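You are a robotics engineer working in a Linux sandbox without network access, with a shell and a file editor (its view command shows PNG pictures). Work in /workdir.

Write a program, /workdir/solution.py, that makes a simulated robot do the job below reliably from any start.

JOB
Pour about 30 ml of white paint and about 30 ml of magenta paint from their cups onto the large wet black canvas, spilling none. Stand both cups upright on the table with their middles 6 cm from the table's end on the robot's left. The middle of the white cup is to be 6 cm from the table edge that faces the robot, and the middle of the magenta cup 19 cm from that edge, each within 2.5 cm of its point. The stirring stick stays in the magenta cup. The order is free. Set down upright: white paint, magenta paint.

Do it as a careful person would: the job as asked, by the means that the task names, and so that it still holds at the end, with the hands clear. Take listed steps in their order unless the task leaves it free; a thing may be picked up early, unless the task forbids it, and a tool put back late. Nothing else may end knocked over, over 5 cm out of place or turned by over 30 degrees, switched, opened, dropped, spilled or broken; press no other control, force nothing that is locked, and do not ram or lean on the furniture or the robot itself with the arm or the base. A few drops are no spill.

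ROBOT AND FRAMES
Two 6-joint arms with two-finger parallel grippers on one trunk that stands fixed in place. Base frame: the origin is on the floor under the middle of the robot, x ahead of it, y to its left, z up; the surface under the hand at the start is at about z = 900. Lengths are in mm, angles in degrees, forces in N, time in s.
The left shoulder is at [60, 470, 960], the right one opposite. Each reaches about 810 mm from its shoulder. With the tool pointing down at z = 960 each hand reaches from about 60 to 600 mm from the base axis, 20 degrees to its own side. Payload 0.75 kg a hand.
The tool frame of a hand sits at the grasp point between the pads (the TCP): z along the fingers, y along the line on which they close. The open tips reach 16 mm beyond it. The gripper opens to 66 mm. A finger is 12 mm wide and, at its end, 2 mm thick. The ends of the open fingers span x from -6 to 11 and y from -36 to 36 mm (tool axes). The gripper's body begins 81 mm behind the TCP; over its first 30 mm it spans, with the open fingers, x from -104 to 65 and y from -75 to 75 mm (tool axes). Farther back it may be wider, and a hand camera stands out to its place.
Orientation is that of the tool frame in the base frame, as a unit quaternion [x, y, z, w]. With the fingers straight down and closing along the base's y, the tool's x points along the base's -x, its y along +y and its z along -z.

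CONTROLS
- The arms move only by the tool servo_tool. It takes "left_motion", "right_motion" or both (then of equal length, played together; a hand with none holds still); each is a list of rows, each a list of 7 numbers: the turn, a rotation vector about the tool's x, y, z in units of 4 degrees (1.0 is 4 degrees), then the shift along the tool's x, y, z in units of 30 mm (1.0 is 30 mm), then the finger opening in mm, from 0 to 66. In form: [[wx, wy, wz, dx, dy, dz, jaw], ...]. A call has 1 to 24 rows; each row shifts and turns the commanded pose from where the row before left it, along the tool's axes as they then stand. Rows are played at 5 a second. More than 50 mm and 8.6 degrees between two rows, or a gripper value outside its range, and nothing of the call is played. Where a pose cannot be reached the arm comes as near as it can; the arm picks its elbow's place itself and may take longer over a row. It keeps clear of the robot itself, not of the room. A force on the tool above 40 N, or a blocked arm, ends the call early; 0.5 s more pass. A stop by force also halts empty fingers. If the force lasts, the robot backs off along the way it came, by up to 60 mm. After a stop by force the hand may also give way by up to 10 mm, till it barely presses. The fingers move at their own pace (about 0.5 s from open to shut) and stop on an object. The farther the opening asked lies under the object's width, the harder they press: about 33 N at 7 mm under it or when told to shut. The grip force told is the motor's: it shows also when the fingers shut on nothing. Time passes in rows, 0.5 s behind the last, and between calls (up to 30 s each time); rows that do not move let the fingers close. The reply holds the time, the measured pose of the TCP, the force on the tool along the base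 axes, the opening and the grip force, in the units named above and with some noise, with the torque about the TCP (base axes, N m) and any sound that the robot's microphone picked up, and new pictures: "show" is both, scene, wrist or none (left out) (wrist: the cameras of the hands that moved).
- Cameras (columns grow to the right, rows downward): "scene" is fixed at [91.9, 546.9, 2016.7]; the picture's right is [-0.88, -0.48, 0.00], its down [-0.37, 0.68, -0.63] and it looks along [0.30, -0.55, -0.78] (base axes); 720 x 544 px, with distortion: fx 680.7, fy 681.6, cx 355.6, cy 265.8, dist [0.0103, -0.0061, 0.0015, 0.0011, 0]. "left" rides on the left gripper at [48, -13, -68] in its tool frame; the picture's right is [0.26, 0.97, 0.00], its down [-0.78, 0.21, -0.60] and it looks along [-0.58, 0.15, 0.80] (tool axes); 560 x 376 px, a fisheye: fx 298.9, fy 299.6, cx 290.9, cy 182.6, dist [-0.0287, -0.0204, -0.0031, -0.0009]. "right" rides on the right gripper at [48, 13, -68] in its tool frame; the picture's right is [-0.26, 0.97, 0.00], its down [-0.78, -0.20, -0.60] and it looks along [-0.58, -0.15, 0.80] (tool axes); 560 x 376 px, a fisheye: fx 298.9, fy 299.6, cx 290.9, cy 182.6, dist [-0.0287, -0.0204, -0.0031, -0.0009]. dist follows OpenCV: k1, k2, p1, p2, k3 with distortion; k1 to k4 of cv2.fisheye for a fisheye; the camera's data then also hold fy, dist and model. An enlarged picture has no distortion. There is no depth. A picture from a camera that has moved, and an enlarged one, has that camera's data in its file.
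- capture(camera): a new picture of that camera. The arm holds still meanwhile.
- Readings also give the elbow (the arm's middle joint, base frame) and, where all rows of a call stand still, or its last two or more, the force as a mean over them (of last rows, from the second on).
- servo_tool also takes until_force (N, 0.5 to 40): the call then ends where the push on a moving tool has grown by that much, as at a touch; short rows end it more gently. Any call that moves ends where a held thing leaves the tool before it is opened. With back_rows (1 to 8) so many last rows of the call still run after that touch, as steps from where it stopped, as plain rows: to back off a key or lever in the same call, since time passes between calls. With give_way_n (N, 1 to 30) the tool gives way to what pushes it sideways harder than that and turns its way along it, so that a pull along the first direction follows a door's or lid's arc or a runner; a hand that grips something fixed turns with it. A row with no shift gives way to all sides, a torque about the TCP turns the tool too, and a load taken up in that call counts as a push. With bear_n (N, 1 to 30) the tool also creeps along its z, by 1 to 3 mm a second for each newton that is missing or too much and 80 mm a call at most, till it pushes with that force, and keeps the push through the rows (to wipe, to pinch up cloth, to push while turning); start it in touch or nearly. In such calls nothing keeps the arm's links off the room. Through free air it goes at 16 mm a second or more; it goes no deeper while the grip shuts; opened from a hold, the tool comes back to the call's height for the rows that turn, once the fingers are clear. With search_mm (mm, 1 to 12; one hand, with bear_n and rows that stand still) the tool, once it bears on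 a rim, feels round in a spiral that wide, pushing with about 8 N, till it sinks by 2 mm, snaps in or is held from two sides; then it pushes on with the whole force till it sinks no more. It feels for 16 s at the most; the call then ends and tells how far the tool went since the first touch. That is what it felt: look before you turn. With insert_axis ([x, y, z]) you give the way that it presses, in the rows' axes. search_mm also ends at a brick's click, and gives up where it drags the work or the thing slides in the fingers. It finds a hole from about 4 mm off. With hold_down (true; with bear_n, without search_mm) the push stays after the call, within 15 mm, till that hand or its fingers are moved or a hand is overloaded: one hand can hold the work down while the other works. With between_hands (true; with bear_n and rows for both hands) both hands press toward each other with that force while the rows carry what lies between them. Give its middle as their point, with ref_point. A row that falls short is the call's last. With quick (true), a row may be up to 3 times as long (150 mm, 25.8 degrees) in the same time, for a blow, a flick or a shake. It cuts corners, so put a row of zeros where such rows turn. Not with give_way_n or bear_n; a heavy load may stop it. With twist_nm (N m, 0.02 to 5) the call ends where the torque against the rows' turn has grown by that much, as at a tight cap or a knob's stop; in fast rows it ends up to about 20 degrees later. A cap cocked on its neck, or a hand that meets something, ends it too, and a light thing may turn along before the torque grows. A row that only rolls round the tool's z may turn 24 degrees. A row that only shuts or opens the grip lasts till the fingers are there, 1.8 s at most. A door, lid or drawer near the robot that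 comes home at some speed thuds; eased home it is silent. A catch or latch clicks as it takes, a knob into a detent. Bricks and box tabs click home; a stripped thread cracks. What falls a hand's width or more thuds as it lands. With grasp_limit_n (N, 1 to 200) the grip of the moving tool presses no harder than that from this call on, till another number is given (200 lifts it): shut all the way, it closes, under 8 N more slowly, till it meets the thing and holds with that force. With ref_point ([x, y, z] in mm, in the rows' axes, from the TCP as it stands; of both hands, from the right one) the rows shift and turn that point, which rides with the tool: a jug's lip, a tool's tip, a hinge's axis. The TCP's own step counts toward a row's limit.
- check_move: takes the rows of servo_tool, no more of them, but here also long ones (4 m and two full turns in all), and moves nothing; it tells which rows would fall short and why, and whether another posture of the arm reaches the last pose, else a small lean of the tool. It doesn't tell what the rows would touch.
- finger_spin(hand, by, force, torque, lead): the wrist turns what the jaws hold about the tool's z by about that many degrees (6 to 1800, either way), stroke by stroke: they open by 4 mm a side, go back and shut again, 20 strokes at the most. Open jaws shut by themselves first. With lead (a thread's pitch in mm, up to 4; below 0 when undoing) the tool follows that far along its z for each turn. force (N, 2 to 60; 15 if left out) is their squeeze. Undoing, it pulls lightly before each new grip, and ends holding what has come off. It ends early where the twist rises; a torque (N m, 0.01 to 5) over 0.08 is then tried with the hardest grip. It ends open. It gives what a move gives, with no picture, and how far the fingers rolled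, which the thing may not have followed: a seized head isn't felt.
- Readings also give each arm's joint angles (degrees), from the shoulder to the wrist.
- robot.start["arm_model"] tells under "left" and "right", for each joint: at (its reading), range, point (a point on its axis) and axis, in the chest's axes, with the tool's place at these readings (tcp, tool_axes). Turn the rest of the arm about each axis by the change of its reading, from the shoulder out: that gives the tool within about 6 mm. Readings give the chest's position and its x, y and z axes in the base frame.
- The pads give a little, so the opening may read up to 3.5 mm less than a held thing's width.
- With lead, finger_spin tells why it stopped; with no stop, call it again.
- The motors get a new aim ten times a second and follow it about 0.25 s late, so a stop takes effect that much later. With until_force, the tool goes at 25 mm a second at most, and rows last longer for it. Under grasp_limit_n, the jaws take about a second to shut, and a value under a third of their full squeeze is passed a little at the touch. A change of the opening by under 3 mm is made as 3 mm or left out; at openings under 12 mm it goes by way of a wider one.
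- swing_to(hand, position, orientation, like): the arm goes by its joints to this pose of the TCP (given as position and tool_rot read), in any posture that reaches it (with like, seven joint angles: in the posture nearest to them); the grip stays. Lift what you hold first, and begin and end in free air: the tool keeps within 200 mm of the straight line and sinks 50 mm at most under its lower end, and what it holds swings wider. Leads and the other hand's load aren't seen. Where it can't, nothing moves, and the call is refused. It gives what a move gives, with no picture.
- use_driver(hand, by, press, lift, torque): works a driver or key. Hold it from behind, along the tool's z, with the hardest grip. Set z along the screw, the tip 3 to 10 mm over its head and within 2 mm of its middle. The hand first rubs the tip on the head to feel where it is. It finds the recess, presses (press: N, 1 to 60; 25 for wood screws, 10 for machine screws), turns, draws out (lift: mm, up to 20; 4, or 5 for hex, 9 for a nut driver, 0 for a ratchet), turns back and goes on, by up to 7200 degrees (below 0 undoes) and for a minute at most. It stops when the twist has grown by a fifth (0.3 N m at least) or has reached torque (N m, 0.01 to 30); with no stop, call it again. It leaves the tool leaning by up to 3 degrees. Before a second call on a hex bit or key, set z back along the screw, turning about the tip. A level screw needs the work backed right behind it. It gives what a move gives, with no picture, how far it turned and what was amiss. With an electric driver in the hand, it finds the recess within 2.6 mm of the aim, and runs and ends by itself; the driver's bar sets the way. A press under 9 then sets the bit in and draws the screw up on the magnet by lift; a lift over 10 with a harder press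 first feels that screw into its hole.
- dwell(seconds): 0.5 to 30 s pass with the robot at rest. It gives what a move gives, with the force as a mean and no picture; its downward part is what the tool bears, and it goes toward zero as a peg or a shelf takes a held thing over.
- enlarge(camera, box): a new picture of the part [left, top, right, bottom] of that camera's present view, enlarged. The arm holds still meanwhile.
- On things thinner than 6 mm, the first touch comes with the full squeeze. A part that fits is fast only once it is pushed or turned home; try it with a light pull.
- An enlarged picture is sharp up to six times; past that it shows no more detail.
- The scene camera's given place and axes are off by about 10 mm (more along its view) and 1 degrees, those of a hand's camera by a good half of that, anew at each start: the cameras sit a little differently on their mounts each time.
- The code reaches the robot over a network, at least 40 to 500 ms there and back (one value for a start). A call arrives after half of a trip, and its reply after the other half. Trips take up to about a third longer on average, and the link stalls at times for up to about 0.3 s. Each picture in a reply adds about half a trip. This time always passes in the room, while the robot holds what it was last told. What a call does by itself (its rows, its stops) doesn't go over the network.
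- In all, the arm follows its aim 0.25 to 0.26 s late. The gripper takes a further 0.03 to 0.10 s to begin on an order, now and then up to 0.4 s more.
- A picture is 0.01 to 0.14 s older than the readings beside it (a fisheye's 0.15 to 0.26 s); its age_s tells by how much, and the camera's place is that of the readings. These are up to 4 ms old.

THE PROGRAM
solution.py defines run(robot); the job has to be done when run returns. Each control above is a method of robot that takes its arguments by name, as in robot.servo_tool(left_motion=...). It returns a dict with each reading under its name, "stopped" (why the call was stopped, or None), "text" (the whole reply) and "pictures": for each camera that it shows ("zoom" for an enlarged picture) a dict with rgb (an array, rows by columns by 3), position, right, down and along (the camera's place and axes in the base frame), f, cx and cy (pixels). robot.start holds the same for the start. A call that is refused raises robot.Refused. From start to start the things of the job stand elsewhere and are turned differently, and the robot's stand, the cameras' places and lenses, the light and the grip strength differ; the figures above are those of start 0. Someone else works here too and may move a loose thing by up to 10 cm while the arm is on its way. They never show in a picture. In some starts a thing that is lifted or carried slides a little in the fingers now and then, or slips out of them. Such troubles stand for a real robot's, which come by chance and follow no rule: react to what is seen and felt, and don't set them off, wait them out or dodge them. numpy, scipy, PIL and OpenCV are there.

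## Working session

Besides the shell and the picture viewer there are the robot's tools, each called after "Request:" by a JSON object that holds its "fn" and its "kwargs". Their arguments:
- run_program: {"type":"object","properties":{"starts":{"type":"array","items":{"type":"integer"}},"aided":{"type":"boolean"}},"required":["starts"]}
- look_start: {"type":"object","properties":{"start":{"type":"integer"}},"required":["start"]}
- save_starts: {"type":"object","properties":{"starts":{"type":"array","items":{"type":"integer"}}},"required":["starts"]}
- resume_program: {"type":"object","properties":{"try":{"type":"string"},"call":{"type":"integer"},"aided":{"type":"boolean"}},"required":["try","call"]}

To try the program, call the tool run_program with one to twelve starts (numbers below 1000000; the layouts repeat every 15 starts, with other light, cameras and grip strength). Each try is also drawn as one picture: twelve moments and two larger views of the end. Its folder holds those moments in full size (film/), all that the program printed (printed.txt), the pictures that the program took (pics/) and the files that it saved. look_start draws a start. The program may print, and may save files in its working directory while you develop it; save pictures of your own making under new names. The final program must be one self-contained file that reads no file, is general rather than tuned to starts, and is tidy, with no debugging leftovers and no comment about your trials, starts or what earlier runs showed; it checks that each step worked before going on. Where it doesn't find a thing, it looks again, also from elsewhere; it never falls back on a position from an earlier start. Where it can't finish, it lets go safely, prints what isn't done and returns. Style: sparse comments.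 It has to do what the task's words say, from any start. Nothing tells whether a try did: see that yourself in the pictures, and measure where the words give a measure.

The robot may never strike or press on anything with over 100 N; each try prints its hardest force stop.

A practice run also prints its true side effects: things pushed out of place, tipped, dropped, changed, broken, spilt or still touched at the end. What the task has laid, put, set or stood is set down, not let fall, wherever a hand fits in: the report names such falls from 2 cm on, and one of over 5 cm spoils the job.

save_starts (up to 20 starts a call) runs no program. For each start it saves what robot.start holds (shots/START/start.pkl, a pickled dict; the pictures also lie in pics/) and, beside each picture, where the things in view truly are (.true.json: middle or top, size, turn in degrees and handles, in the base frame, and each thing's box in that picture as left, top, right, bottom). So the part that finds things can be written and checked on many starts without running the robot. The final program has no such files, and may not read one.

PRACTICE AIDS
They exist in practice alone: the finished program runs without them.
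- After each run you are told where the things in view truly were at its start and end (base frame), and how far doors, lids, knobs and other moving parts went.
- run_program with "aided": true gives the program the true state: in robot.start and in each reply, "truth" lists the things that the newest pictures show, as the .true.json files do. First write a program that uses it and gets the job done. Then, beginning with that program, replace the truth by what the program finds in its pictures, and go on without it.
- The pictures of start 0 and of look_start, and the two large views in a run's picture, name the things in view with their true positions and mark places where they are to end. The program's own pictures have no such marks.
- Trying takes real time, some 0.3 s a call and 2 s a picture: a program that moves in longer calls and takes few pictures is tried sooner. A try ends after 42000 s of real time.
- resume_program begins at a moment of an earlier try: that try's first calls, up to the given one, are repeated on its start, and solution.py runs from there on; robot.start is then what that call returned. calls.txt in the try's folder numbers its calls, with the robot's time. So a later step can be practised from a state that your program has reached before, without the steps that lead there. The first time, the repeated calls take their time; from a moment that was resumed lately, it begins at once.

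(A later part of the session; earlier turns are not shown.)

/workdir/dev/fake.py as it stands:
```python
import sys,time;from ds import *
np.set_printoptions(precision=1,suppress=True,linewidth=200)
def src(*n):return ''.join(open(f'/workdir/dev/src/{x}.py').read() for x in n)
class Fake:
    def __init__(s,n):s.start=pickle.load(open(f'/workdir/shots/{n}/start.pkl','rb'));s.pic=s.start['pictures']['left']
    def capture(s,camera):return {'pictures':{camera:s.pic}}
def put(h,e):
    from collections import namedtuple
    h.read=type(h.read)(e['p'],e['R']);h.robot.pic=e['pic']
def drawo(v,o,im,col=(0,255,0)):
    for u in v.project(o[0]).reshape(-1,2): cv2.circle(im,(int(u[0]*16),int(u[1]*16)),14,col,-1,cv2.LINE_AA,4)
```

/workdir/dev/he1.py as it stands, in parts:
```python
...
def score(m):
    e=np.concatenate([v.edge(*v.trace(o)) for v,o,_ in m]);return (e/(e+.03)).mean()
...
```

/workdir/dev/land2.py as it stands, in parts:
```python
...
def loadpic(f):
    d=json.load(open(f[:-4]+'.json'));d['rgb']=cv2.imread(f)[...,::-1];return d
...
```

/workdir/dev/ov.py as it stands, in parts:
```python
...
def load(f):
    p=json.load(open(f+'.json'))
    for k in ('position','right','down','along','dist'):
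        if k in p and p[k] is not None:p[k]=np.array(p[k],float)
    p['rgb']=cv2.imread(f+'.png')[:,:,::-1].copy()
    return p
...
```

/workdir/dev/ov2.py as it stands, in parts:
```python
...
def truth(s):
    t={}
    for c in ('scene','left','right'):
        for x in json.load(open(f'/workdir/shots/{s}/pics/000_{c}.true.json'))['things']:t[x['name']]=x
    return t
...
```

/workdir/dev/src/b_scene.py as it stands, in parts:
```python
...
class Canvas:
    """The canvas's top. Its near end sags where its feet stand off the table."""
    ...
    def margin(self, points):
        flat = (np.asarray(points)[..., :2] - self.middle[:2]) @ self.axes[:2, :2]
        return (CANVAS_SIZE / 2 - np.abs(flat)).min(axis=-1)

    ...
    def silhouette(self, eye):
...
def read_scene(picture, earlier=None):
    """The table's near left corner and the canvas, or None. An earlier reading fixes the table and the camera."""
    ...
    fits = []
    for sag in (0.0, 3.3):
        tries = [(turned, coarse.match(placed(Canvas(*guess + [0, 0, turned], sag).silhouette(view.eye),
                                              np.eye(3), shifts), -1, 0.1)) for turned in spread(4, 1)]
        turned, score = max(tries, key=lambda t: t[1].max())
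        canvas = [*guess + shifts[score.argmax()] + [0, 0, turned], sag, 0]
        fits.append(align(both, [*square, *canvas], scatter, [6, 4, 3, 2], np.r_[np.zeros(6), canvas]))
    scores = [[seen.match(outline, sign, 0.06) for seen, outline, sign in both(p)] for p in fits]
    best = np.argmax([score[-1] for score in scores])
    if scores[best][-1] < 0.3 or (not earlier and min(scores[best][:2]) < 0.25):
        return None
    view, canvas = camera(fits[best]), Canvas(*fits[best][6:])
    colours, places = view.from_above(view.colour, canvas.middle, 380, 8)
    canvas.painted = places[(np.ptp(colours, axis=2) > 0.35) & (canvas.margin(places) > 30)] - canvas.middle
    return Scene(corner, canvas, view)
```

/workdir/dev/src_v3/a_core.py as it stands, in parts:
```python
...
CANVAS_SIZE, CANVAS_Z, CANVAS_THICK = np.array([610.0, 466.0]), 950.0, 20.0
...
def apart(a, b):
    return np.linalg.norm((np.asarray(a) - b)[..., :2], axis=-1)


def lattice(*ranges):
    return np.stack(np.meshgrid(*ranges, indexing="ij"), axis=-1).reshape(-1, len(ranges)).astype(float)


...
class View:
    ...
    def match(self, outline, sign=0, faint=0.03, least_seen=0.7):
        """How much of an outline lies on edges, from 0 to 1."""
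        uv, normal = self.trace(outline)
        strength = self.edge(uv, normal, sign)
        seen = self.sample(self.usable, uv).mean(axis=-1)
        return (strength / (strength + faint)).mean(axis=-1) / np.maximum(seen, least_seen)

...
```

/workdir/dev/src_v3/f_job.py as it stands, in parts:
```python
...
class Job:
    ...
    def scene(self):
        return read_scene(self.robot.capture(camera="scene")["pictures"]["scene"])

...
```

Request:
{"fn": "run_program", "kwargs": {"starts": [54,61,63,64,67,50], "aided": true}}

```text
start 54: the program ran to its end; ended at 119 s after 67 calls; force stops 0; side effects: cup magenta broken; cup white broken; picture: runs/021_start54/film.png
truly, at the start (base frame, mm): white paint cup middle [466.0, 241.0, 948.0], turned 148.0 degrees; large wet canvas middle [604.0, -136.0, 909.0], turned 3.0 degrees; island top middle [929.0, -441.0, 881.0], turned 90.0 degrees; magenta paint cup middle [609.0, 216.0, 947.0], turned 90.0 degrees; white-dipped stirring stick middle [389.0, -489.0, 901.0], turned -75.0 degrees; silicone spatula middle [490.0, -604.0, 907.0], turned -8.0 degrees; magenta-dipped stirring stick middle [614.0, 233.0, 971.0], turned 75.0 degrees
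truly, at the end (base frame, mm): white paint cup middle [468.0, 240.0, 948.0], turned 148.0 degrees; large wet canvas middle [604.0, -136.0, 909.0], turned 3.0 degrees; island top middle [929.0, -441.0, 881.0], turned 90.0 degrees; magenta paint cup middle [612.0, 216.0, 947.0], turned 90.0 degrees; magenta-dipped stirring stick middle [614.0, 231.0, 970.0], turned 84.0 degrees; copper-dipped stirring stick middle [675.0, 183.0, 901.0], turned -174.0 degrees; gold paint cup middle [781.0, 216.0, 948.0], turned 90.0 degrees; white-dipped stirring stick middle [389.0, -489.0, 901.0], turned -75.0 degrees; gold-dipped stirring stick middle [793.0, 203.0, 971.0], turned -48.0 degrees; silicone spatula middle [490.0, -604.0, 907.0], turned -8.0 degrees; butane torch middle [933.0, 240.0, 977.0], turned 58.0 degrees; torch gas knob middle [905.0, 195.0, 1039.0], turned to 0.0 degrees (shut 0.0, open 90.0); torch igniter button middle [934.0, 242.0, 1008.0], slid to -0.0 (shut 0.0, open 6.0); navy-dipped stirring stick middle [720.0, -582.0, 971.0], turned -157.0 degrees; measuring jug middle [747.0, -575.0, 962.0], turned -171.0 degrees
truly, parts that move: torch gas knob turns from 0 (shut) to 90 (open) degrees: 0 at the start, 0 to 0 on the way, 0 at the end; torch igniter button slides from 0 (shut) to 6 (open) mm: -0 at the start, -0 to -0 on the way, -0 at the end
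4:49.7 5:49.7/3.7 5.5:49.7/4.2 6:49.7/4.0 6.5:49.7/4.3 7:49.4/5.1 7.5:49.4/5.6 8:49.1/5.2 8.5:48.3/7.2 9:48.3/7.3 9.5:48.3/7.3 10:47.5/7.3 10.5:47.0/8.1 11:46.2/8.3 11.5:45.4/9.7 12:44.0/9.3  -130.0]
chest position: [0.0, -0.0, 960.0]
chest axes: [[1.0, 0.0, 0.0], [0.0, 1.0, 0.0], [0.0, 0.0, 1.0]]
heard: crack 12.5:43.2/10.0 13:41.6/10.0 13.5:40.8/10.9 14:40.5/11.7
white test
4:53.7 5:53.5/5.2 5.5:53.5/4.3 6:53.5/4.7 6.5:53.5/5.3 7:53.5/4.8 7.5:53.2/5.4 8:53.2/5.4 8.5:52.4/7.5 9:52.4/7.4 9.5:52.4/8.2 10:52.4/7.8 10.5:51.8/8.0 11:51.6/9.2 11.5:50.5/10.0 12:48.3/10.1 
chest position: [-0.1, -0.0, 960.0]
chest axes: [[1.0, 0.0, 0.0001], [0.0, 1.0, 0.0], [-0.0001, 0.0, 1.0]]
heard: crack 12.5:47.5/10.2 13:46.7/10.7 13.5:45.9/10.7 14:45.1/12.0
magenta test

start 61: the program ran to its end; ended at 128 s after 67 calls; force stops 0; side effects: cup magenta broken; cup white broken; picture: runs/021_start61/film.png
truly, at the start (base frame, mm): white paint cup middle [449.0, 122.0, 948.0], turned 23.0 degrees; large wet canvas middle [609.0, -209.0, 925.0], turned 5.0 degrees; island top middle [879.0, -541.0, 881.0], turned 90.0 degrees; magenta paint cup middle [559.0, 116.0, 947.0], turned 90.0 degrees; white-dipped stirring stick middle [339.0, -589.0, 901.0], turned -75.0 degrees; silicone spatula middle [440.0, -704.0, 907.0], turned -8.0 degrees
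truly, at the end (base frame, mm): white paint cup middle [449.0, 120.0, 948.0], turned 24.0 degrees; large wet canvas middle [609.0, -209.0, 925.0], turned 5.0 degrees; island top middle [879.0, -541.0, 881.0], turned 90.0 degrees; magenta paint cup middle [561.0, 115.0, 947.0], turned 90.0 degrees; magenta-dipped stirring stick middle [565.0, 130.0, 970.0], turned 77.0 degrees; copper-dipped stirring stick middle [625.0, 83.0, 901.0], turned -174.0 degrees; gold paint cup middle [731.0, 116.0, 948.0], turned 90.0 degrees; gold-dipped stirring stick middle [743.0, 103.0, 971.0], turned -48.0 degrees; white-dipped stirring stick middle [339.0, -589.0, 901.0], turned -75.0 degrees; butane torch middle [883.0, 140.0, 977.0], turned 58.0 degrees; torch gas knob middle [855.0, 95.0, 1039.0], turned to 0.0 degrees (shut 0.0, open 90.0); silicone spatula middle [440.0, -704.0, 907.0], turned -8.0 degrees; navy-dipped stirring stick middle [670.0, -682.0, 971.0], turned -157.0 degrees; measuring jug middle [697.0, -675.0, 962.0], turned -171.0 degrees
truly, parts that move: torch gas knob turns from 0 (shut) to 90 (open) degrees: 0 at the start, 0 to 0 on the way, 0 at the end
4:50.6 5:50.6/4.7 5.5:50.6/3.7 6:50.6/3.8 6.5:50.2/4.7 7:50.1/4.7 7.5:49.8/5.6 8:49.3/7.3 8.5:49.3/7.0 9:49.3/7.4 9.5:49.3/7.7 10:48.8/7.8 10.5:48.6/8.6 11:48.5/8.3 11.5:46.2/9.2 12:45.4/9.7 12.5:44.6/9.9  -140.0]
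chest position: [0.2, -0.0, 959.8]
chest axes: [[1.0, 0.0, 0.0], [0.0, 1.0, 0.0], [0.0, 0.0, 1.0]]
heard: crack 13:43.5/10.4 13.5:43.2/10.9 14:41.9/12.1
white test
4:55.7 5:55.7/3.5 5.5:54.4/6.3 6:54.6/5.9 6.5:54.6/6.2 7:54.6/6.0 7.5:54.6/5.8 8:54.6/6.1 8.5:54.6/6.0 9:54.1/8.0 9.5:54.1/7.6 10:54.1/7.6 10.5:53.1/8.4 11:52.0/9.0 11.5:51.0/9.7 12:50.2/9.7 12.5:49.4/9.9 ]
chest position: [0.1, -0.0, 959.8]
chest axes: [[1.0, 0.0, 0.0001], [0.0, 1.0, 0.0], [-0.0001, 0.0, 1.0]]
heard: crack 13:48.3/11.1 13.5:47.5/11.2 14:46.2/11.5
magenta test

start 63: the program ran to its end; ended at 128 s after 67 calls; force stops 0; side effects: cup magenta broken; cup white broken; picture: runs/021_start63/film.png
truly, at the start (base frame, mm): white paint cup middle [462.0, 138.0, 948.0], turned -26.0 degrees; large wet canvas middle [564.0, -258.0, 925.0], turned 5.0 degrees; island top middle [879.0, -541.0, 881.0], turned 90.0 degrees; magenta paint cup middle [559.0, 116.0, 947.0], turned 90.0 degrees; white-dipped stirring stick middle [339.0, -589.0, 901.0], turned -75.0 degrees; silicone spatula middle [440.0, -704.0, 907.0], turned -8.0 degrees
truly, at the end (base frame, mm): white paint cup middle [465.0, 138.0, 948.0], turned -26.0 degrees; large wet canvas middle [564.0, -258.0, 925.0], turned 5.0 degrees; island top middle [879.0, -541.0, 881.0], turned 90.0 degrees; magenta paint cup middle [562.0, 115.0, 947.0], turned 92.0 degrees; magenta-dipped stirring stick middle [565.0, 130.0, 970.0], turned 81.0 degrees; copper-dipped stirring stick middle [625.0, 83.0, 901.0], turned -174.0 degrees; gold paint cup middle [731.0, 116.0, 948.0], turned 90.0 degrees; gold-dipped stirring stick middle [743.0, 103.0, 971.0], turned -48.0 degrees; white-dipped stirring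 stick middle [339.0, -589.0, 901.0], turned -75.0 degrees; butane torch middle [883.0, 140.0, 977.0], turned 58.0 degrees; torch igniter button middle [884.0, 142.0, 1008.0], slid to -0.0 (shut 0.0, open 6.0); torch gas knob middle [855.0, 95.0, 1039.0], turned to 0.0 degrees (shut 0.0, open 90.0); silicone spatula middle [440.0, -704.0, 907.0], turned -8.0 degrees; navy-dipped stirring stick middle [670.0, -682.0, 971.0], turned -157.0 degrees; measuring jug middle [697.0, -675.0, 962.0], turned -171.0 degrees
truly, parts that move: torch gas knob turns from 0 (shut) to 90 (open) degrees: 0 at the start, 0 to 0 on the way, 0 at the end; torch igniter button slides from 0 (shut) to 6 (open) mm: -0 at the start, -0 to -0 on the way, -0 at the end
4:50.8 5:50.8/3.1 5.5:50.0/5.0 6:50.0/5.0 6.5:50.0/4.7 7:49.6/5.7 7.5:49.6/6.3 8:49.2/6.2 8.5:48.8/6.7 9:48.0/7.7 9.5:47.2/8.2 10:46.0/8.2 10.5:44.8/8.7  -150.0]
chest position: [0.1, -0.0, 959.9]
chest axes: [[1.0, 0.0, 0.0], [0.0, 1.0, 0.0], [0.0, 0.0, 1.0]]
heard: crack 11:44.0/9.9 11.5:43.6/9.9 12:42.8/10.5 12.5:41.6/10.7 13:40.0/12.3 13.5:40.0/12.2 14:40.0/11.7
white test
4:56.0 5:55.6/3.6 5.5:55.2/5.5 6:55.2/5.1 6.5:55.2/5.1 7:55.2/5.5 7.5:54.8/6.0 8:54.4/6.8 8.5:54.4/7.9 9:54.4/7.6 9.5:54.0/8.2 10:54.0/8.2 10.5:53.2/8.0 11:51.6/9.8 11.5:51.2/9.8 12:50.4/10.3 12.5:48.4/11.8 position: [-0.0, -0.0, 959.9]
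chest axes: [[1.0, 0.0, 0.0001], [0.0, 1.0, 0.0], [-0.0001, 0.0, 1.0]]
heard: crack, crack 13:47.2/11.6 13.5:46.8/11.3 14:46.8/12.2
magenta test

start 64: the program ran to its end; ended at 133 s after 67 calls; force stops 0; side effects: cup magenta broken; picture: runs/021_start64/film.png
truly, at the start (base frame, mm): white paint cup middle [428.0, 197.0, 948.0], turned -75.0 degrees; large wet canvas middle [554.0, -184.0, 925.0], turned 172.0 degrees; island top middle [879.0, -491.0, 881.0], turned 90.0 degrees; magenta paint cup middle [559.0, 166.0, 947.0], turned 90.0 degrees; white-dipped stirring stick middle [339.0, -539.0, 901.0], turned -75.0 degrees; silicone spatula middle [440.0, -654.0, 907.0], turned -8.0 degrees; magenta-dipped stirring stick middle [564.0, 183.0, 971.0], turned 75.0 degrees; navy-dipped stirring stick middle [670.0, -632.0, 971.0], turned -157.0 degrees
truly, at the end (base frame, mm): white paint cup middle [430.0, 196.0, 948.0], turned -75.0 degrees; large wet canvas middle [554.0, -184.0, 925.0], turned 172.0 degrees; island top middle [879.0, -491.0, 881.0], turned 90.0 degrees; magenta paint cup middle [559.0, 165.0, 947.0], turned 89.0 degrees; magenta-dipped stirring stick middle [564.0, 181.0, 970.0], turned 77.0 degrees; copper-dipped stirring stick middle [625.0, 133.0, 901.0], turned -174.0 degrees; gold paint cup middle [731.0, 166.0, 948.0], turned 90.0 degrees; gold-dipped stirring stick middle [743.0, 153.0, 971.0], turned -48.0 degrees; white-dipped stirring stick middle [339.0, -539.0, 901.0], turned -75.0 degrees; silicone spatula middle [440.0, -654.0, 907.0], turned -8.0 degrees; butane torch middle [883.0, 190.0, 977.0], turned 58.0 degrees; torch igniter button middle [884.0, 192.0, 1008.0], slid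 to -0.0 (shut 0.0, open 6.0); torch gas knob middle [855.0, 145.0, 1039.0], turned to 0.0 degrees (shut 0.0, open 90.0); navy-dipped stirring stick middle [670.0, -632.0, 971.0], turned -157.0 degrees; measuring jug middle [697.0, -625.0, 962.0], turned -171.0 degrees
truly, parts that move: torch gas knob turns from 0 (shut) to 90 (open) degrees: 0 at the start, 0 to 0 on the way, 0 at the end; torch igniter button slides from 0 (shut) to 6 (open) mm: -0 at the start, -0 to -0 on the way, -0 at the end
4:49.7 5:49.7/4.5 5.5:49.7/4.2 6:49.7/4.0 6.5:49.7/4.2 7:49.2/4.9 7.5:49.2/5.0 8:49.0/5.7 8.5:48.0/7.3 9:48.0/7.1 9.5:48.0/7.3 10:47.5/8.0 10.5:47.5/8.4 11:46.3/9.0 11.5:45.1/8.9 12:44.2/9.1 12.5:43.2/9.6 13:42.2/10.7 13.5:40.8/11.3 14:40.3/11.2
white test
4:55.2 5:54.5/4.0 5.5:54.5/3.6 6:54.5/4.1 6.5:54.5/4.4 7:54.0/4.7 7.5:54.0/4.7 8:53.5/5.6 8.5:53.0/8.1 9:52.8/7.2 9.5:53.0/8.2 10:52.8/7.4 10.5:52.3/8.5 11:51.6/8.6 11.5:50.4/9.6 12:49.2/9.6 12.5:47.3/10.0 
chest position: [-0.1, -0.0, 960.0]
chest axes: [[1.0, 0.0, 0.0001], [0.0, 1.0, 0.0], [-0.0001, 0.0, 1.0]]
heard: crack 13:46.6/10.7 13.5:45.8/10.8 14:45.1/11.2
magenta test

start 67: the program ran to its end; ended at 111 s after 67 calls; force stops 0; side effects: cup magenta broken; cup white broken; picture: runs/021_start67/film.png
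truly, at the start (base frame, mm): white paint cup middle [454.0, 195.0, 948.0], turned -99.0 degrees; large wet canvas middle [568.0, -150.0, 925.0], turned -179.0 degrees; island top middle [879.0, -491.0, 881.0], turned 90.0 degrees; magenta paint cup middle [559.0, 166.0, 947.0], turned 90.0 degrees; white-dipped stirring stick middle [339.0, -539.0, 901.0], turned -75.0 degrees; silicone spatula middle [440.0, -654.0, 907.0], turned -8.0 degrees; magenta-dipped stirring stick middle [564.0, 183.0, 971.0], turned 75.0 degrees; navy-dipped stirring stick middle [670.0, -632.0, 971.0], turned -157.0 degrees
truly, at the end (base frame, mm): white paint cup middle [456.0, 194.0, 948.0], turned -99.0 degrees; large wet canvas middle [568.0, -150.0, 925.0], turned -179.0 degrees; island top middle [879.0, -491.0, 881.0], turned 90.0 degrees; magenta paint cup middle [560.0, 165.0, 947.0], turned 91.0 degrees; magenta-dipped stirring stick middle [563.0, 181.0, 970.0], turned 76.0 degrees; gold paint cup middle [731.0, 166.0, 948.0], turned 90.0 degrees; copper-dipped stirring stick middle [625.0, 133.0, 901.0], turned -174.0 degrees; gold-dipped stirring stick middle [743.0, 153.0, 971.0], turned -48.0 degrees; white-dipped stirring stick middle [339.0, -539.0, 901.0], turned -75.0 degrees; torch gas knob middle [855.0, 145.0, 1039.0], turned to 0.0 degrees (shut 0.0, open 90.0); butane torch middle [883.0, 190.0, 977.0], turned 58.0 degrees; silicone spatula middle [440.0, -654.0, 907.0], turned -8.0 degrees; navy-dipped stirring stick middle [670.0, -632.0, 971.0], turned -157.0 degrees; measuring jug middle [697.0, -625.0, 962.0], turned -171.0 degrees
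truly, parts that move: torch gas knob turns from 0 (shut) to 90 (open) degrees: 0 at the start, 0 to 0 on the way, 0 at the end
4:50.8 5:49.7/4.9 5.5:49.7/4.1 6:49.7/4.7 6.5:49.4/5.2 7:49.4/5.8 7.5:49.1/6.0 8:48.6/6.4 8.5:48.6/7.1 9:48.3/7.3 9.5:47.0/7.8 10:46.2/8.8 10.5:45.6/8.8 11:44.3/10.1 , -130.0]
chest position: [0.1, 0.1, 960.1]
chest axes: [[1.0, 0.0, 0.0], [0.0, 1.0, 0.0], [0.0, 0.0, 1.0]]
heard: crack 11.5:43.7/9.6 12:42.7/9.8 12.5:41.9/10.6 13:41.0/10.4 13.5:40.5/11.2 14:40.2/11.0
white test
4:55.9 5:54.8/4.5 5.5:54.8/4.0 6:54.8/4.7 6.5:54.3/5.6 7:54.3/6.1 7.5:54.0/6.0 8:53.7/7.5 8.5:53.7/7.4 9:53.7/7.7 9.5:52.7/8.7 10:52.9/8.3 10.5:52.1/9.3 11:51.6/9.0 11.5:51.0/10.1 12:49.7/9.7 12.5:48.3/11.4 ]
chest position: [-0.0, 0.1, 960.1]
chest axes: [[1.0, 0.0, 0.0001], [0.0, 1.0, 0.0], [-0.0001, 0.0, 1.0]]
heard: crack 13:48.3/10.9 13.5:48.1/11.2 14:48.1/10.6
magenta test

start 50: the program crashed; ended at 64 s after 36 calls; force stops 0; side effects: cup white broken; picture: runs/021_start50/film.png
truly, at the start (base frame, mm): white paint cup middle [519.0, 252.0, 948.0], turned 5.0 degrees; large wet canvas middle [569.0, -240.0, 908.0], turned -1.0 degrees; island top middle [929.0, -441.0, 881.0], turned 90.0 degrees; magenta paint cup middle [609.0, 216.0, 947.0], turned 90.0 degrees; white-dipped stirring stick middle [389.0, -489.0, 901.0], turned -74.0 degrees; silicone spatula middle [490.0, -604.0, 907.0], turned -8.0 degrees; magenta-dipped stirring stick middle [614.0, 233.0, 971.0], turned 75.0 degrees
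truly, at the end (base frame, mm): white paint cup middle [520.0, 251.0, 948.0], turned 6.0 degrees; large wet canvas middle [569.0, -240.0, 908.0], turned -1.0 degrees; island top middle [929.0, -441.0, 881.0], turned 90.0 degrees; magenta paint cup middle [609.0, 216.0, 947.0], turned 90.0 degrees; magenta-dipped stirring stick middle [614.0, 233.0, 971.0], turned 75.0 degrees; white-dipped stirring stick middle [389.0, -489.0, 901.0], turned -74.0 degrees; silicone spatula middle [490.0, -604.0, 907.0], turned -8.0 degrees; copper-dipped stirring stick middle [675.0, 183.0, 901.0], turned -174.0 degrees; gold paint cup middle [781.0, 216.0, 948.0], turned 90.0 degrees; gold-dipped stirring stick middle [793.0, 203.0, 971.0], turned -48.0 degrees; navy-dipped stirring stick middle [720.0, -582.0, 971.0], turned -157.0 degrees; measuring jug middle [747.0, -575.0, 962.0], turned -171.0 degrees
truly, parts that move: torch gas knob turns from 0 (shut) to 90 (open) degrees: 0 at the start, 0 to 0 on the way, 0 at the end; torch igniter button slides from 0 (shut) to 6 (open) mm: -0 at the start, -0 to -0 on the way, -0 at the end
4:49.9 5:49.6/3.5 5.5:49.6/3.6 6:49.0/6.2 6.5:49.0/5.4 7:49.0/4.6 7.5:48.8/6.7 8:48.3/8.2 8.5:48.3/7.8 9:48.3/7.6 9.5:48.1/8.2 10:48.1/8.0 10.5:47.4/9.4 11:47.4/10.2 11.5:46.4/9.9 12:46.0/10.0 12.5:45.1/11.0 13:44.2/11.6  -130.0]
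chest position: [0.1, -0.0, 960.1]
chest axes: [[1.0, 0.0, 0.0], [0.0, 1.0, 0.0], [0.0, 0.0, 1.0]]
heard: crack 13.5:43.6/11.7 14:43.5/11.7
white test
Traceback (most recent call last):
  File "solution.py", line 1193, in run
    try: job.pick(name, *job.bench.way_in(name, job.bench.cups[name]))
         ~~~~~~~~^^^^^^^^^^^^^^^^^^^^^^^^^^^^^^^^^^^^^^^^^^^^^^^^^^^^^
TypeError: Value after * must be an iterable, not NoneType
```

```bash
cd /workdir/dev; cat ds.py | head -20; cat > t_scene.py <<'EOF'
import sys,time;from ds import *
import multiprocessing as mp
exec(open('src/a_core.py').read()+open('src/b_scene.py').read())
def one(s):
    p=pickle.load(open(f'/workdir/shots/{s}/start.pkl','rb'))['pictures']['scene']
    T=truth(s);tb=T['island top']['centre'];c0=np.array([tb[0]-591,tb[1]+729,900])
    t=time.time();r=read_scene(p);t1=time.time()
    if r is None:return f'{s} None'
    c,cv,_=r
    tc=T['large wet canvas'];tv=Canvas(*tc['centre'][:2],tc['yaw'])
    def nl(cv):
        C=np.array([[1,1,0],[-1,1,0],[-1,-1,0],[1,-1,0]])*[305,233,0]@cv.axes.T+cv.middle;return C[np.argmax(-C[:,0]+C[:,1])]
    e=nl(cv)-c-(nl(tv)-c0);P=nl(tv)+[220,-100,0]
    return f"{s} corner err {(c-c0)[:2].round()} near-left err {e[:2].round()} margin err {round(cv.margin(P-c0+c)-tv.margin(P))} z {cv.middle[2]:.0f} tilt {tc['tilt']} painted {len(cv.painted)} {t1-t:.1f}s"
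if __name__=='__main__':
    cv2.setNumThreads(1)
    with mp.Pool(2) as p:print('\n'.join(p.map(one,[int(a) for a in sys.argv[1:]] or range(900,920),1)))
EOF
python t_scene.py; python t_plan.py 2>&1 | cut -c1-220
```

```text
from ov2 import *
import glob
S=[1,2,3,4,5,7,8,9,10,11,12,14]
def data(s): return pickle.load(open(f'/workdir/runs/005_start{s}/data.pkl','rb'))
def grid(ims,cols,f='/tmp/a.png',w=None):
    if w: ims=[cv2.resize(i,(w,int(i.shape[0]*w/i.shape[1])),interpolation=cv2.INTER_AREA) for i in ims]
    H=max(i.shape[0] for i in ims);W=max(i.shape[1] for i in ims)
    M=np.zeros((H*((len(ims)+cols-1)//cols),W*cols,3),np.uint8)
    for k,i in enumerate(ims):
        if i.ndim==2:i=np.dstack([i]*3)
        M[k//cols*H:k//cols*H+i.shape[0],k%cols*W:k%cols*W+i.shape[1]]=i
    cv2.imwrite(f,M[:,:,::-1])
900 corner err [44. 19.] near-left err [-37.   2.] margin err 3 z 932 tilt 0 painted 55 1.4s
901 corner err [ 6. -7.] near-left err [ 5. -3.] margin err -4 z 949 tilt 0 painted 59 1.2s
902 corner err [-6. 13.] near-left err [ 3. -6.] margin err -7 z 950 tilt 0 painted 86 1.2s
903 corner err [18.  5.] near-left err [-17.   7.] margin err 5 z 936 tilt 0 painted 72 1.2s
904 corner err [-6. 11.] near-left err [-16.   4.] margin err 0 z 935 tilt 0 painted 140 1.2s
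905 corner err [18.  5.] near-left err [-1. -6.] margin err -5 z 929 tilt 4 painted 153 1.4s
906 corner err [-32.  11.] near-left err [ 5. -7.] margin err -6 z 951 tilt 0 painted 99 1.3s
907 corner err [18. 19.] near-left err [  7. -13.] margin err -9 z 949 tilt 0 painted 140 1.3s
908 corner err [-12.  11.] near-left err [ 5. -4.] margin err -6 z 949 tilt 0 painted 113 1.3s
909 corner err [  0. -31.] near-left err [-1. -2.] margin err 1 z 933 tilt 3 painted 103 1.3s
910 corner err [ -6. -25.] near-left err [ 4. -5.] margin err -4 z 950 tilt 0 painted 57 1.3s
911 corner err [-6. 19.] near-left err [ 4. -5.] margin err -4 z 950 tilt 0 painted 118 1.4s
912 corner err [ 6. -7.] near-left err [-3. -4.] margin err -5 z 951 tilt 0 painted 149 1.2s
913 corner err [12. 13.] near-left err [ 2. -8.] margin err -7 z 948 tilt 0 painted 118 1.2s
914 corner err [-38.  11.] near-left err [10. -7.] margin err -7 z 950 tilt 0 painted 129 1.2s
915 corner err [24. -7.] near-left err [-18.  12.] margin err 6 z 934 tilt 0 painted 108 1.2s
916 corner err [18. 11.] near-left err [-6. -0.] margin err -3 z 949 tilt 0 painted 122 1.3s
917 corner err [-20.  25.] near-left err [2. 8.] margin err 7 z 949 tilt 0 painted 68 1.3s
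918 corner err [-6. 19.] near-left err [  3. -14.] margin err -12 z 951 tilt 0 painted 46 1.2s
919 corner err [36. 11.] near-left err [-23.   5.] margin err -3 z 936 tilt 0 painted 127 1.2s
0 yyyyy w -70 [ 520. -103.] m116/116 bare180 r735 h-65 sh30,1100 room14 yyNy | m -70 [584. -31.] m126/126 bare203 r725 h-58 sh65,1100 room66 yyNy | sep 96 0.7s
1 yyyyy w -70 [ 419. -177.] m118/118 bare187 r740 h-75 sh65,1100 room48 yyyy | m -70 [ 502. -111.] m126/126 bare105 r730 h-67 sh65,1100 room73 yyyy | sep 106 0.7s
2 yyyyy w -70 [ 492. -131.] m108/108 bare109 r740 h-68 sh65,1100 room27 yyyy | m -70 [ 422. -164.] m124/124 bare177 r730 h-74 sh65,1100 room70 yyyy | sep 78 0.7s
3 yyyyy w -50 [ 452. -157.] m123/106 bare120 r740 h-72 sh65,1100 room33 yyyy | m -70 [ 397. -177.] m138/121 bare171 r730 h-76 sh65,1100 room58 yyyy | sep 59 1.0s
4 yyyyy w -70 [402. -47.] m119/113 bare124 r620 h-76 sh65,1100 room44 yyyy | m -70 [ 506. -101.] m158/158 bare55 r725 h-66 sh65,1100 room46 yyyy | sep 117 0.9s
5 yyyNy w -50 [ 399. -182.] m134/112 bare182 r735 h-76 sh65,1100 room52 yyyy | m -70 [ 447. -149.] m144/127 bare135 r730 h-72 sh65,1100 room63 yyyy | sep 58 1.0s
6 yyyyy w -85 [ 523. -107.] m121/121 bare90 r740 h-65 sh30,1100 room15 yyNy | m -70 [ 422. -163.] m149/126 bare72 r730 h-74 sh65,1100 room41 yyyy | sep 116 0.5s
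7 yyyyy w -70 [398. -56.] m136/114 bare133 r625 h-77 sh65,1100 room48 yyyy | m -70 [511. -92.] m174/157 bare39 r720 h-71 sh65,1100 room42 yyyy | sep 118 0.5s
8 yyyyy w -70 [560. -76.] m119/119 bare119 r740 h-62 sh30,1100 room18 yyNy | m -70 [ 448. -100.] m126/126 bare168 r690 h-76 sh65,1100 room73 yyyy | sep 114 0.4s
9 yyyNy w -70 [ 444. -163.] m144/121 bare181 r740 h-73 sh65,1100 room41 yyyy | m -70 [493. -55.] m146/129 bare116 r680 h-70 sh65,1100 room49 yyyy | sep 118 0.4s
10 yyyyy w -80 [ 476. -141.] m120/120 bare202 r740 h-70 sh65,1100 room34 yyyy | m -70 [526. -39.] m128/128 bare157 r690 h-68 sh65,1100 room65 yyNy | sep 114 0.5s
11 yyyyy w -75 [511. -91.] m112/112 bare164 r720 h-59 sh65,1135 room18 yyNy | m -70 [517. -99.] m118/118 bare154 r730 h-65 sh65,1100 room79 yyyy | sep 10 1.2s
12 yyyyy w -70 [464. -20.] m113/113 bare126 r635 h-70 sh65,1100 room42 yyyy | m -70 [574. -48.] m137/137 bare70 r730 h-59 sh65,1100 room58 yyNy | sep 114 1.1s
13 yyyyy w -90 [ 515. -113.] m110/110 bare119 r740 h-66 sh65,1100 room16 yyNy | m -70 [ 471. -133.] m123/123 bare138 r730 h-70 sh65,1100 room78 yyyy | sep 49 0.8s
14 yyyyy w -55 [ 424. -168.] m114/114 bare119 r735 h-74 sh65,1100 room50 yyyy | m -70 [ 463. -139.] m123/123 bare128 r730 h-70 sh65,1100 room59 yyyy | sep 48 1.2s
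```

```bash
cd /workdir/dev; cat > t_sag.py <<'EOF'
import sys,time;from ds import *
import multiprocessing as mp
exec(open('src/a_core.py').read()+open('src/b_scene.py').read().replace("    best = np.argmax([score[-1]","    read_scene.last=(fits,scores,corner)\n    best = np.argmax([score[-1]"))
def over(cv,c):
    C=lattice([-1,1],[-1,1])*CANVAS_SIZE/2@cv.axes[:,:2].T+cv.middle
    return np.sort(c[0]-C[:,0])[-2:].round()
def one(s):
    p=pickle.load(open(f'/workdir/shots/{s}/start.pkl','rb'))['pictures']['scene']
    T=truth(s);tb=T['island top']['centre'];c0=np.array([tb[0]-591,tb[1]+729,900])
    r=read_scene(p);fits,scores,c=read_scene.last
    tc=T['large wet canvas'];tv=Canvas(*tc['centre'][:2],tc['yaw'])
    return f"{s} L{s%15} tilt {tc['tilt']} true over {over(tv,c0)} | "+' | '.join(f"sag {f[9]:.1f} lean {f[10]:.1f} over {over(Canvas(*f[6:]),c)} sc {sc[-1]:.3f}" for f,sc in zip(fits,scores))
if __name__=='__main__':
    cv2.setNumThreads(1)
    with mp.Pool(2) as p:print('\n'.join(p.map(one,sorted([*range(20),*range(900,920)],key=lambda s:s%15),1)))
EOF
python t_sag.py
```

```text
0 L0 tilt 0 true over [-119. -109.] | sag -0.2 lean -0.0 over [-115. -102.] sc 0.594 | sag 2.2 lean 0.1 over [-120. -118.] sc 0.707
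15 L0 tilt 0 true over [-119. -109.] | sag 0.6 lean 0.0 over [-114.  -96.] sc 0.542 | sag 3.2 lean 0.3 over [-112.  -79.] sc 0.563
900 L0 tilt 0 true over [-119. -109.] | sag 0.4 lean 0.0 over [-120. -106.] sc 0.545 | sag 3.4 lean -0.8 over [-82. -75.] sc 0.573
915 L0 tilt 0 true over [-119. -109.] | sag 0.4 lean 0.2 over [-124. -107.] sc 0.559 | sag 2.9 lean 0.5 over [-101.  -76.] sc 0.605
1 L1 tilt 0 true over [-37.   3.] | sag 0.2 lean 0.2 over [-38.  -1.] sc 0.671 | sag 2.3 lean 0.4 over [-26.   3.] sc 0.673
16 L1 tilt 0 true over [-37.   3.] | sag 0.3 lean -0.6 over [-38.   2.] sc 0.574 | sag 1.9 lean -0.5 over [-30.  16.] sc 0.565
901 L1 tilt 0 true over [-37.   3.] | sag 0.1 lean -0.1 over [-40.  -2.] sc 0.569 | sag 2.8 lean 0.1 over [-21.   5.] sc 0.521
916 L1 tilt 0 true over [-37.   3.] | sag 0.1 lean -0.5 over [-26.   9.] sc 0.560 | sag 3.3 lean -0.4 over [19. 40.] sc 0.490
2 L2 tilt 0 true over [-71.  10.] | sag -0.3 lean 0.1 over [-83.  -3.] sc 0.539 | sag 2.3 lean 0.1 over [-74.   6.] sc 0.491
17 L2 tilt 0 true over [-71.  10.] | sag 0.2 lean -0.4 over [-71.   8.] sc 0.707 | sag 2.9 lean -0.0 over [-72.   8.] sc 0.621
902 L2 tilt 0 true over [-71.  10.] | sag 0.1 lean -0.0 over [-73.   7.] sc 0.650 | sag 2.5 lean -0.4 over [-61.   8.] sc 0.585
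917 L2 tilt 0 true over [-71.  10.] | sag 0.2 lean -0.1 over [-73.   8.] sc 0.678 | sag 2.5 lean -0.4 over [-70.  17.] sc 0.673
3 L3 tilt 0 true over [ 8. 48.] | sag -0.1 lean 0.3 over [23. 58.] sc 0.486 | sag 2.7 lean -0.2 over [16. 67.] sc 0.474
18 L3 tilt 0 true over [ 8. 48.] | sag 0.1 lean -0.0 over [16. 59.] sc 0.517 | sag 3.0 lean -0.1 over [19. 62.] sc 0.450
903 L3 tilt 0 true over [ 8. 48.] | sag 0.0 lean -0.2 over [ 4. 42.] sc 0.509 | sag 2.7 lean 0.2 over [33. 65.] sc 0.552
918 L3 tilt 0 true over [ 8. 48.] | sag -0.2 lean -0.3 over [-1. 45.] sc 0.515 | sag 3.0 lean 0.2 over [ 2. 22.] sc 0.339
4 L4 tilt 0 true over [ 4. 68.] | sag 0.8 lean -0.2 over [10. 74.] sc 0.607 | sag 2.5 lean 0.1 over [29. 96.] sc 0.607
19 L4 tilt 0 true over [ 4. 68.] | sag -0.4 lean -0.2 over [ 1. 69.] sc 0.662 | sag 2.6 lean 0.7 over [25. 72.] sc 0.463
904 L4 tilt 0 true over [ 4. 68.] | sag 0.5 lean 0.3 over [ 7. 69.] sc 0.533 | sag 2.8 lean 0.1 over [19. 87.] sc 0.568
919 L4 tilt 0 true over [ 4. 68.] | sag 0.7 lean -0.1 over [14. 84.] sc 0.510 | sag 2.6 lean 0.4 over [ 27. 101.] sc 0.569
5 L5 tilt 4 true over [70. 78.] | sag 0.8 lean -0.3 over [75. 80.] sc 0.535 | sag 2.9 lean 0.3 over [92. 96.] sc 0.492
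905 L5 tilt 4 true over [70. 78.] | sag -0.1 lean 0.3 over [ 72. 102.] sc 0.383 | sag 3.9 lean -0.2 over [71. 78.] sc 0.683
6 L6 tilt 0 true over [-6. 43.] | sag -0.1 lean 0.1 over [-12.  36.] sc 0.669 | sag 2.4 lean 0.4 over [-5. 47.] sc 0.535
906 L6 tilt 0 true over [-6. 43.] | sag -0.2 lean -0.2 over [-11.  36.] sc 0.563 | sag 2.6 lean -0.3 over [-3. 40.] sc 0.480
7 L7 tilt 0 true over [21. 29.] | sag 0.1 lean -0.4 over [41. 46.] sc 0.538 | sag 3.0 lean 0.2 over [59. 62.] sc 0.512
907 L7 tilt 0 true over [21. 29.] | sag 0.1 lean -0.1 over [ 6. 22.] sc 0.641 | sag 2.6 lean -0.0 over [21. 24.] sc 0.453
8 L8 tilt 0 true over [-88. -15.] | sag -0.1 lean 0.0 over [-103.  -29.] sc 0.681 | sag 2.0 lean -0.5 over [-80. -18.] sc 0.657
908 L8 tilt 0 true over [-88. -15.] | sag 0.2 lean -0.2 over [-90. -20.] sc 0.736 | sag 1.8 lean 0.2 over [-76. -12.] sc 0.728
9 L9 tilt 3 true over [26. 51.] | sag 0.1 lean -0.2 over [19. 22.] sc 0.422 | sag 3.6 lean -0.7 over [53. 75.] sc 0.531
909 L9 tilt 3 true over [26. 51.] | sag -0.1 lean 0.2 over [28. 63.] sc 0.344 | sag 3.2 lean -0.1 over [20. 51.] sc 0.518
10 L10 tilt 0 true over [-72. -64.] | sag 0.1 lean 0.6 over [-51. -45.] sc 0.684 | sag 2.7 lean -0.1 over [-38. -37.] sc 0.646
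910 L10 tilt 0 true over [-72. -64.] | sag 0.0 lean -0.2 over [-76. -70.] sc 0.736 | sag 2.3 lean 0.1 over [-67. -50.] sc 0.701
11 L11 tilt 0 true over [-123. -107.] | sag 0.5 lean 0.3 over [-125. -107.] sc 0.575 | sag 2.3 lean -0.2 over [-104.  -96.] sc 0.711
911 L11 tilt 0 true over [-123. -107.] | sag 0.0 lean 0.1 over [-129. -111.] sc 0.747 | sag 1.9 lean 0.3 over [-131. -112.] sc 0.744
12 L12 tilt 0 true over [ 8. 24.] | sag -0.2 lean 0.1 over [-3. 12.] sc 0.557 | sag 2.5 lean 0.4 over [ 1. 29.] sc 0.527
912 L12 tilt 0 true over [ 8. 24.] | sag -0.3 lean -0.3 over [11. 29.] sc 0.530 | sag 2.4 lean 0.3 over [ 7. 34.] sc 0.512
13 L13 tilt 0 true over [-118.  -37.] | sag 0.2 lean -0.6 over [-123.  -43.] sc 0.627 | sag 2.4 lean 0.2 over [-90. -20.] sc 0.622
913 L13 tilt 0 true over [-118.  -37.] | sag 0.3 lean 0.0 over [-122.  -39.] sc 0.733 | sag 1.9 lean 0.4 over [-115.  -36.] sc 0.713
14 L14 tilt 0 true over [-39.  10.] | sag 0.0 lean 0.3 over [-43.   8.] sc 0.555 | sag 2.2 lean 0.1 over [-12.  25.] sc 0.520
914 L14 tilt 0 true over [-39.  10.] | sag -0.1 lean 0.0 over [-49.   2.] sc 0.573 | sag 2.5 lean 0.3 over [-46.  18.] sc 0.532
```

```bash
cd /workdir/dev; cat > t_again.py <<'EOF'
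from rp import *
from land2 import loadpic
import multiprocessing as mp
def sc(v,c):return v.match(c.silhouette(v.eye),-1,0.06)
def one(run):
    F=sorted(glob.glob(f'/workdir/runs/{run}/pics/*scene.png'));s=read_scene(loadpic(F[0]))
    o=f"{run} first {sc(s.view,s.canvas):.2f} later:"
    for f in F[2:6]:
        r=read_scene(loadpic(f),s);o+=' None' if r is None else f" | {apart(r.canvas.middle,s.canvas.middle):.0f} new {sc(r.view,r.canvas):.2f} old {sc(r.view,s.canvas):.2f}"
    return o
if __name__=='__main__':
    cv2.setNumThreads(1)
    with mp.Pool(2) as p:print('\n'.join(p.map(one,sorted(os.path.basename(p) for a in ('014','015','017','018') for p in glob.glob(f'/workdir/runs/{a}*')),1)))
EOF
python t_again.py; ls ../runs/018_start63/pics/*scene.png
```

```text
014_start26 first 0.75 later: | 0 new 0.75 old 0.74 | 0 new 0.70 old 0.70 | 0 new 0.74 old 0.74
014_start34 first 0.57 later: | 0 new 0.57 old 0.57 | 0 new 0.58 old 0.58 | 0 new 0.56 old 0.56
015_start35 first 0.49 later: | 1 new 0.49 old 0.49 | 2 new 0.49 old 0.49 | 0 new 0.49 old 0.49
015_start46 first 0.61 later: | 0 new 0.60 old 0.60 | 0 new 0.62 old 0.62 | 0 new 0.60 old 0.60
015_start48 first 0.50 later: | 1 new 0.48 old 0.49 | 2 new 0.49 old 0.49 | 17 new 0.53 old 0.13
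017_start49 first 0.51 later: | 0 new 0.51 old 0.51 | 0 new 0.52 old 0.52 | 0 new 0.51 old 0.51
017_start50 first 0.47 later: | 13 new 0.47 old 0.46 | 13 new 0.47 old 0.46 | 13 new 0.47 old 0.46
017_start51 first 0.53 later: | 0 new 0.51 old 0.51 | 0 new 0.51 old 0.51 | 0 new 0.51 old 0.51
017_start54 first 0.55 later: | 1 new 0.59 old 0.55 | 1 new 0.60 old 0.55 | 1 new 0.59 old 0.55
017_start56 first 0.74 later: | 0 new 0.69 old 0.69 | 0 new 0.70 old 0.70 | 0 new 0.69 old 0.69
017_start61 first 0.56 later: | 0 new 0.56 old 0.55 | 0 new 0.56 old 0.56 | 0 new 0.56 old 0.56 | 0 new 0.56 old 0.56
018_start54 first 0.55 later: | 1 new 0.59 old 0.55 | 1 new 0.60 old 0.55 | 1 new 0.59 old 0.55
018_start61 first 0.56 later: | 0 new 0.56 old 0.55 | 0 new 0.55 old 0.55 | 0 new 0.56 old 0.56
018_start63 first 0.55 later: | 0 new 0.54 old 0.54 | 0 new 0.55 old 0.55 | 105 new 0.33 old 0.18
018_start64 first 0.65 later: | 0 new 0.62 old 0.61 | 0 new 0.63 old 0.63 | 0 new 0.66 old 0.66
018_start67 first 0.66 later: | 0 new 0.66 old 0.66 | 16 new 0.57 old 0.21 | 16 new 0.57 old 0.21
../runs/018_start63/pics/000_scene.png
../runs/018_start63/pics/001_scene.png
../runs/018_start63/pics/026_scene.png
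../runs/018_start63/pics/131_scene.png
../runs/018_start63/pics/198_scene.png
```

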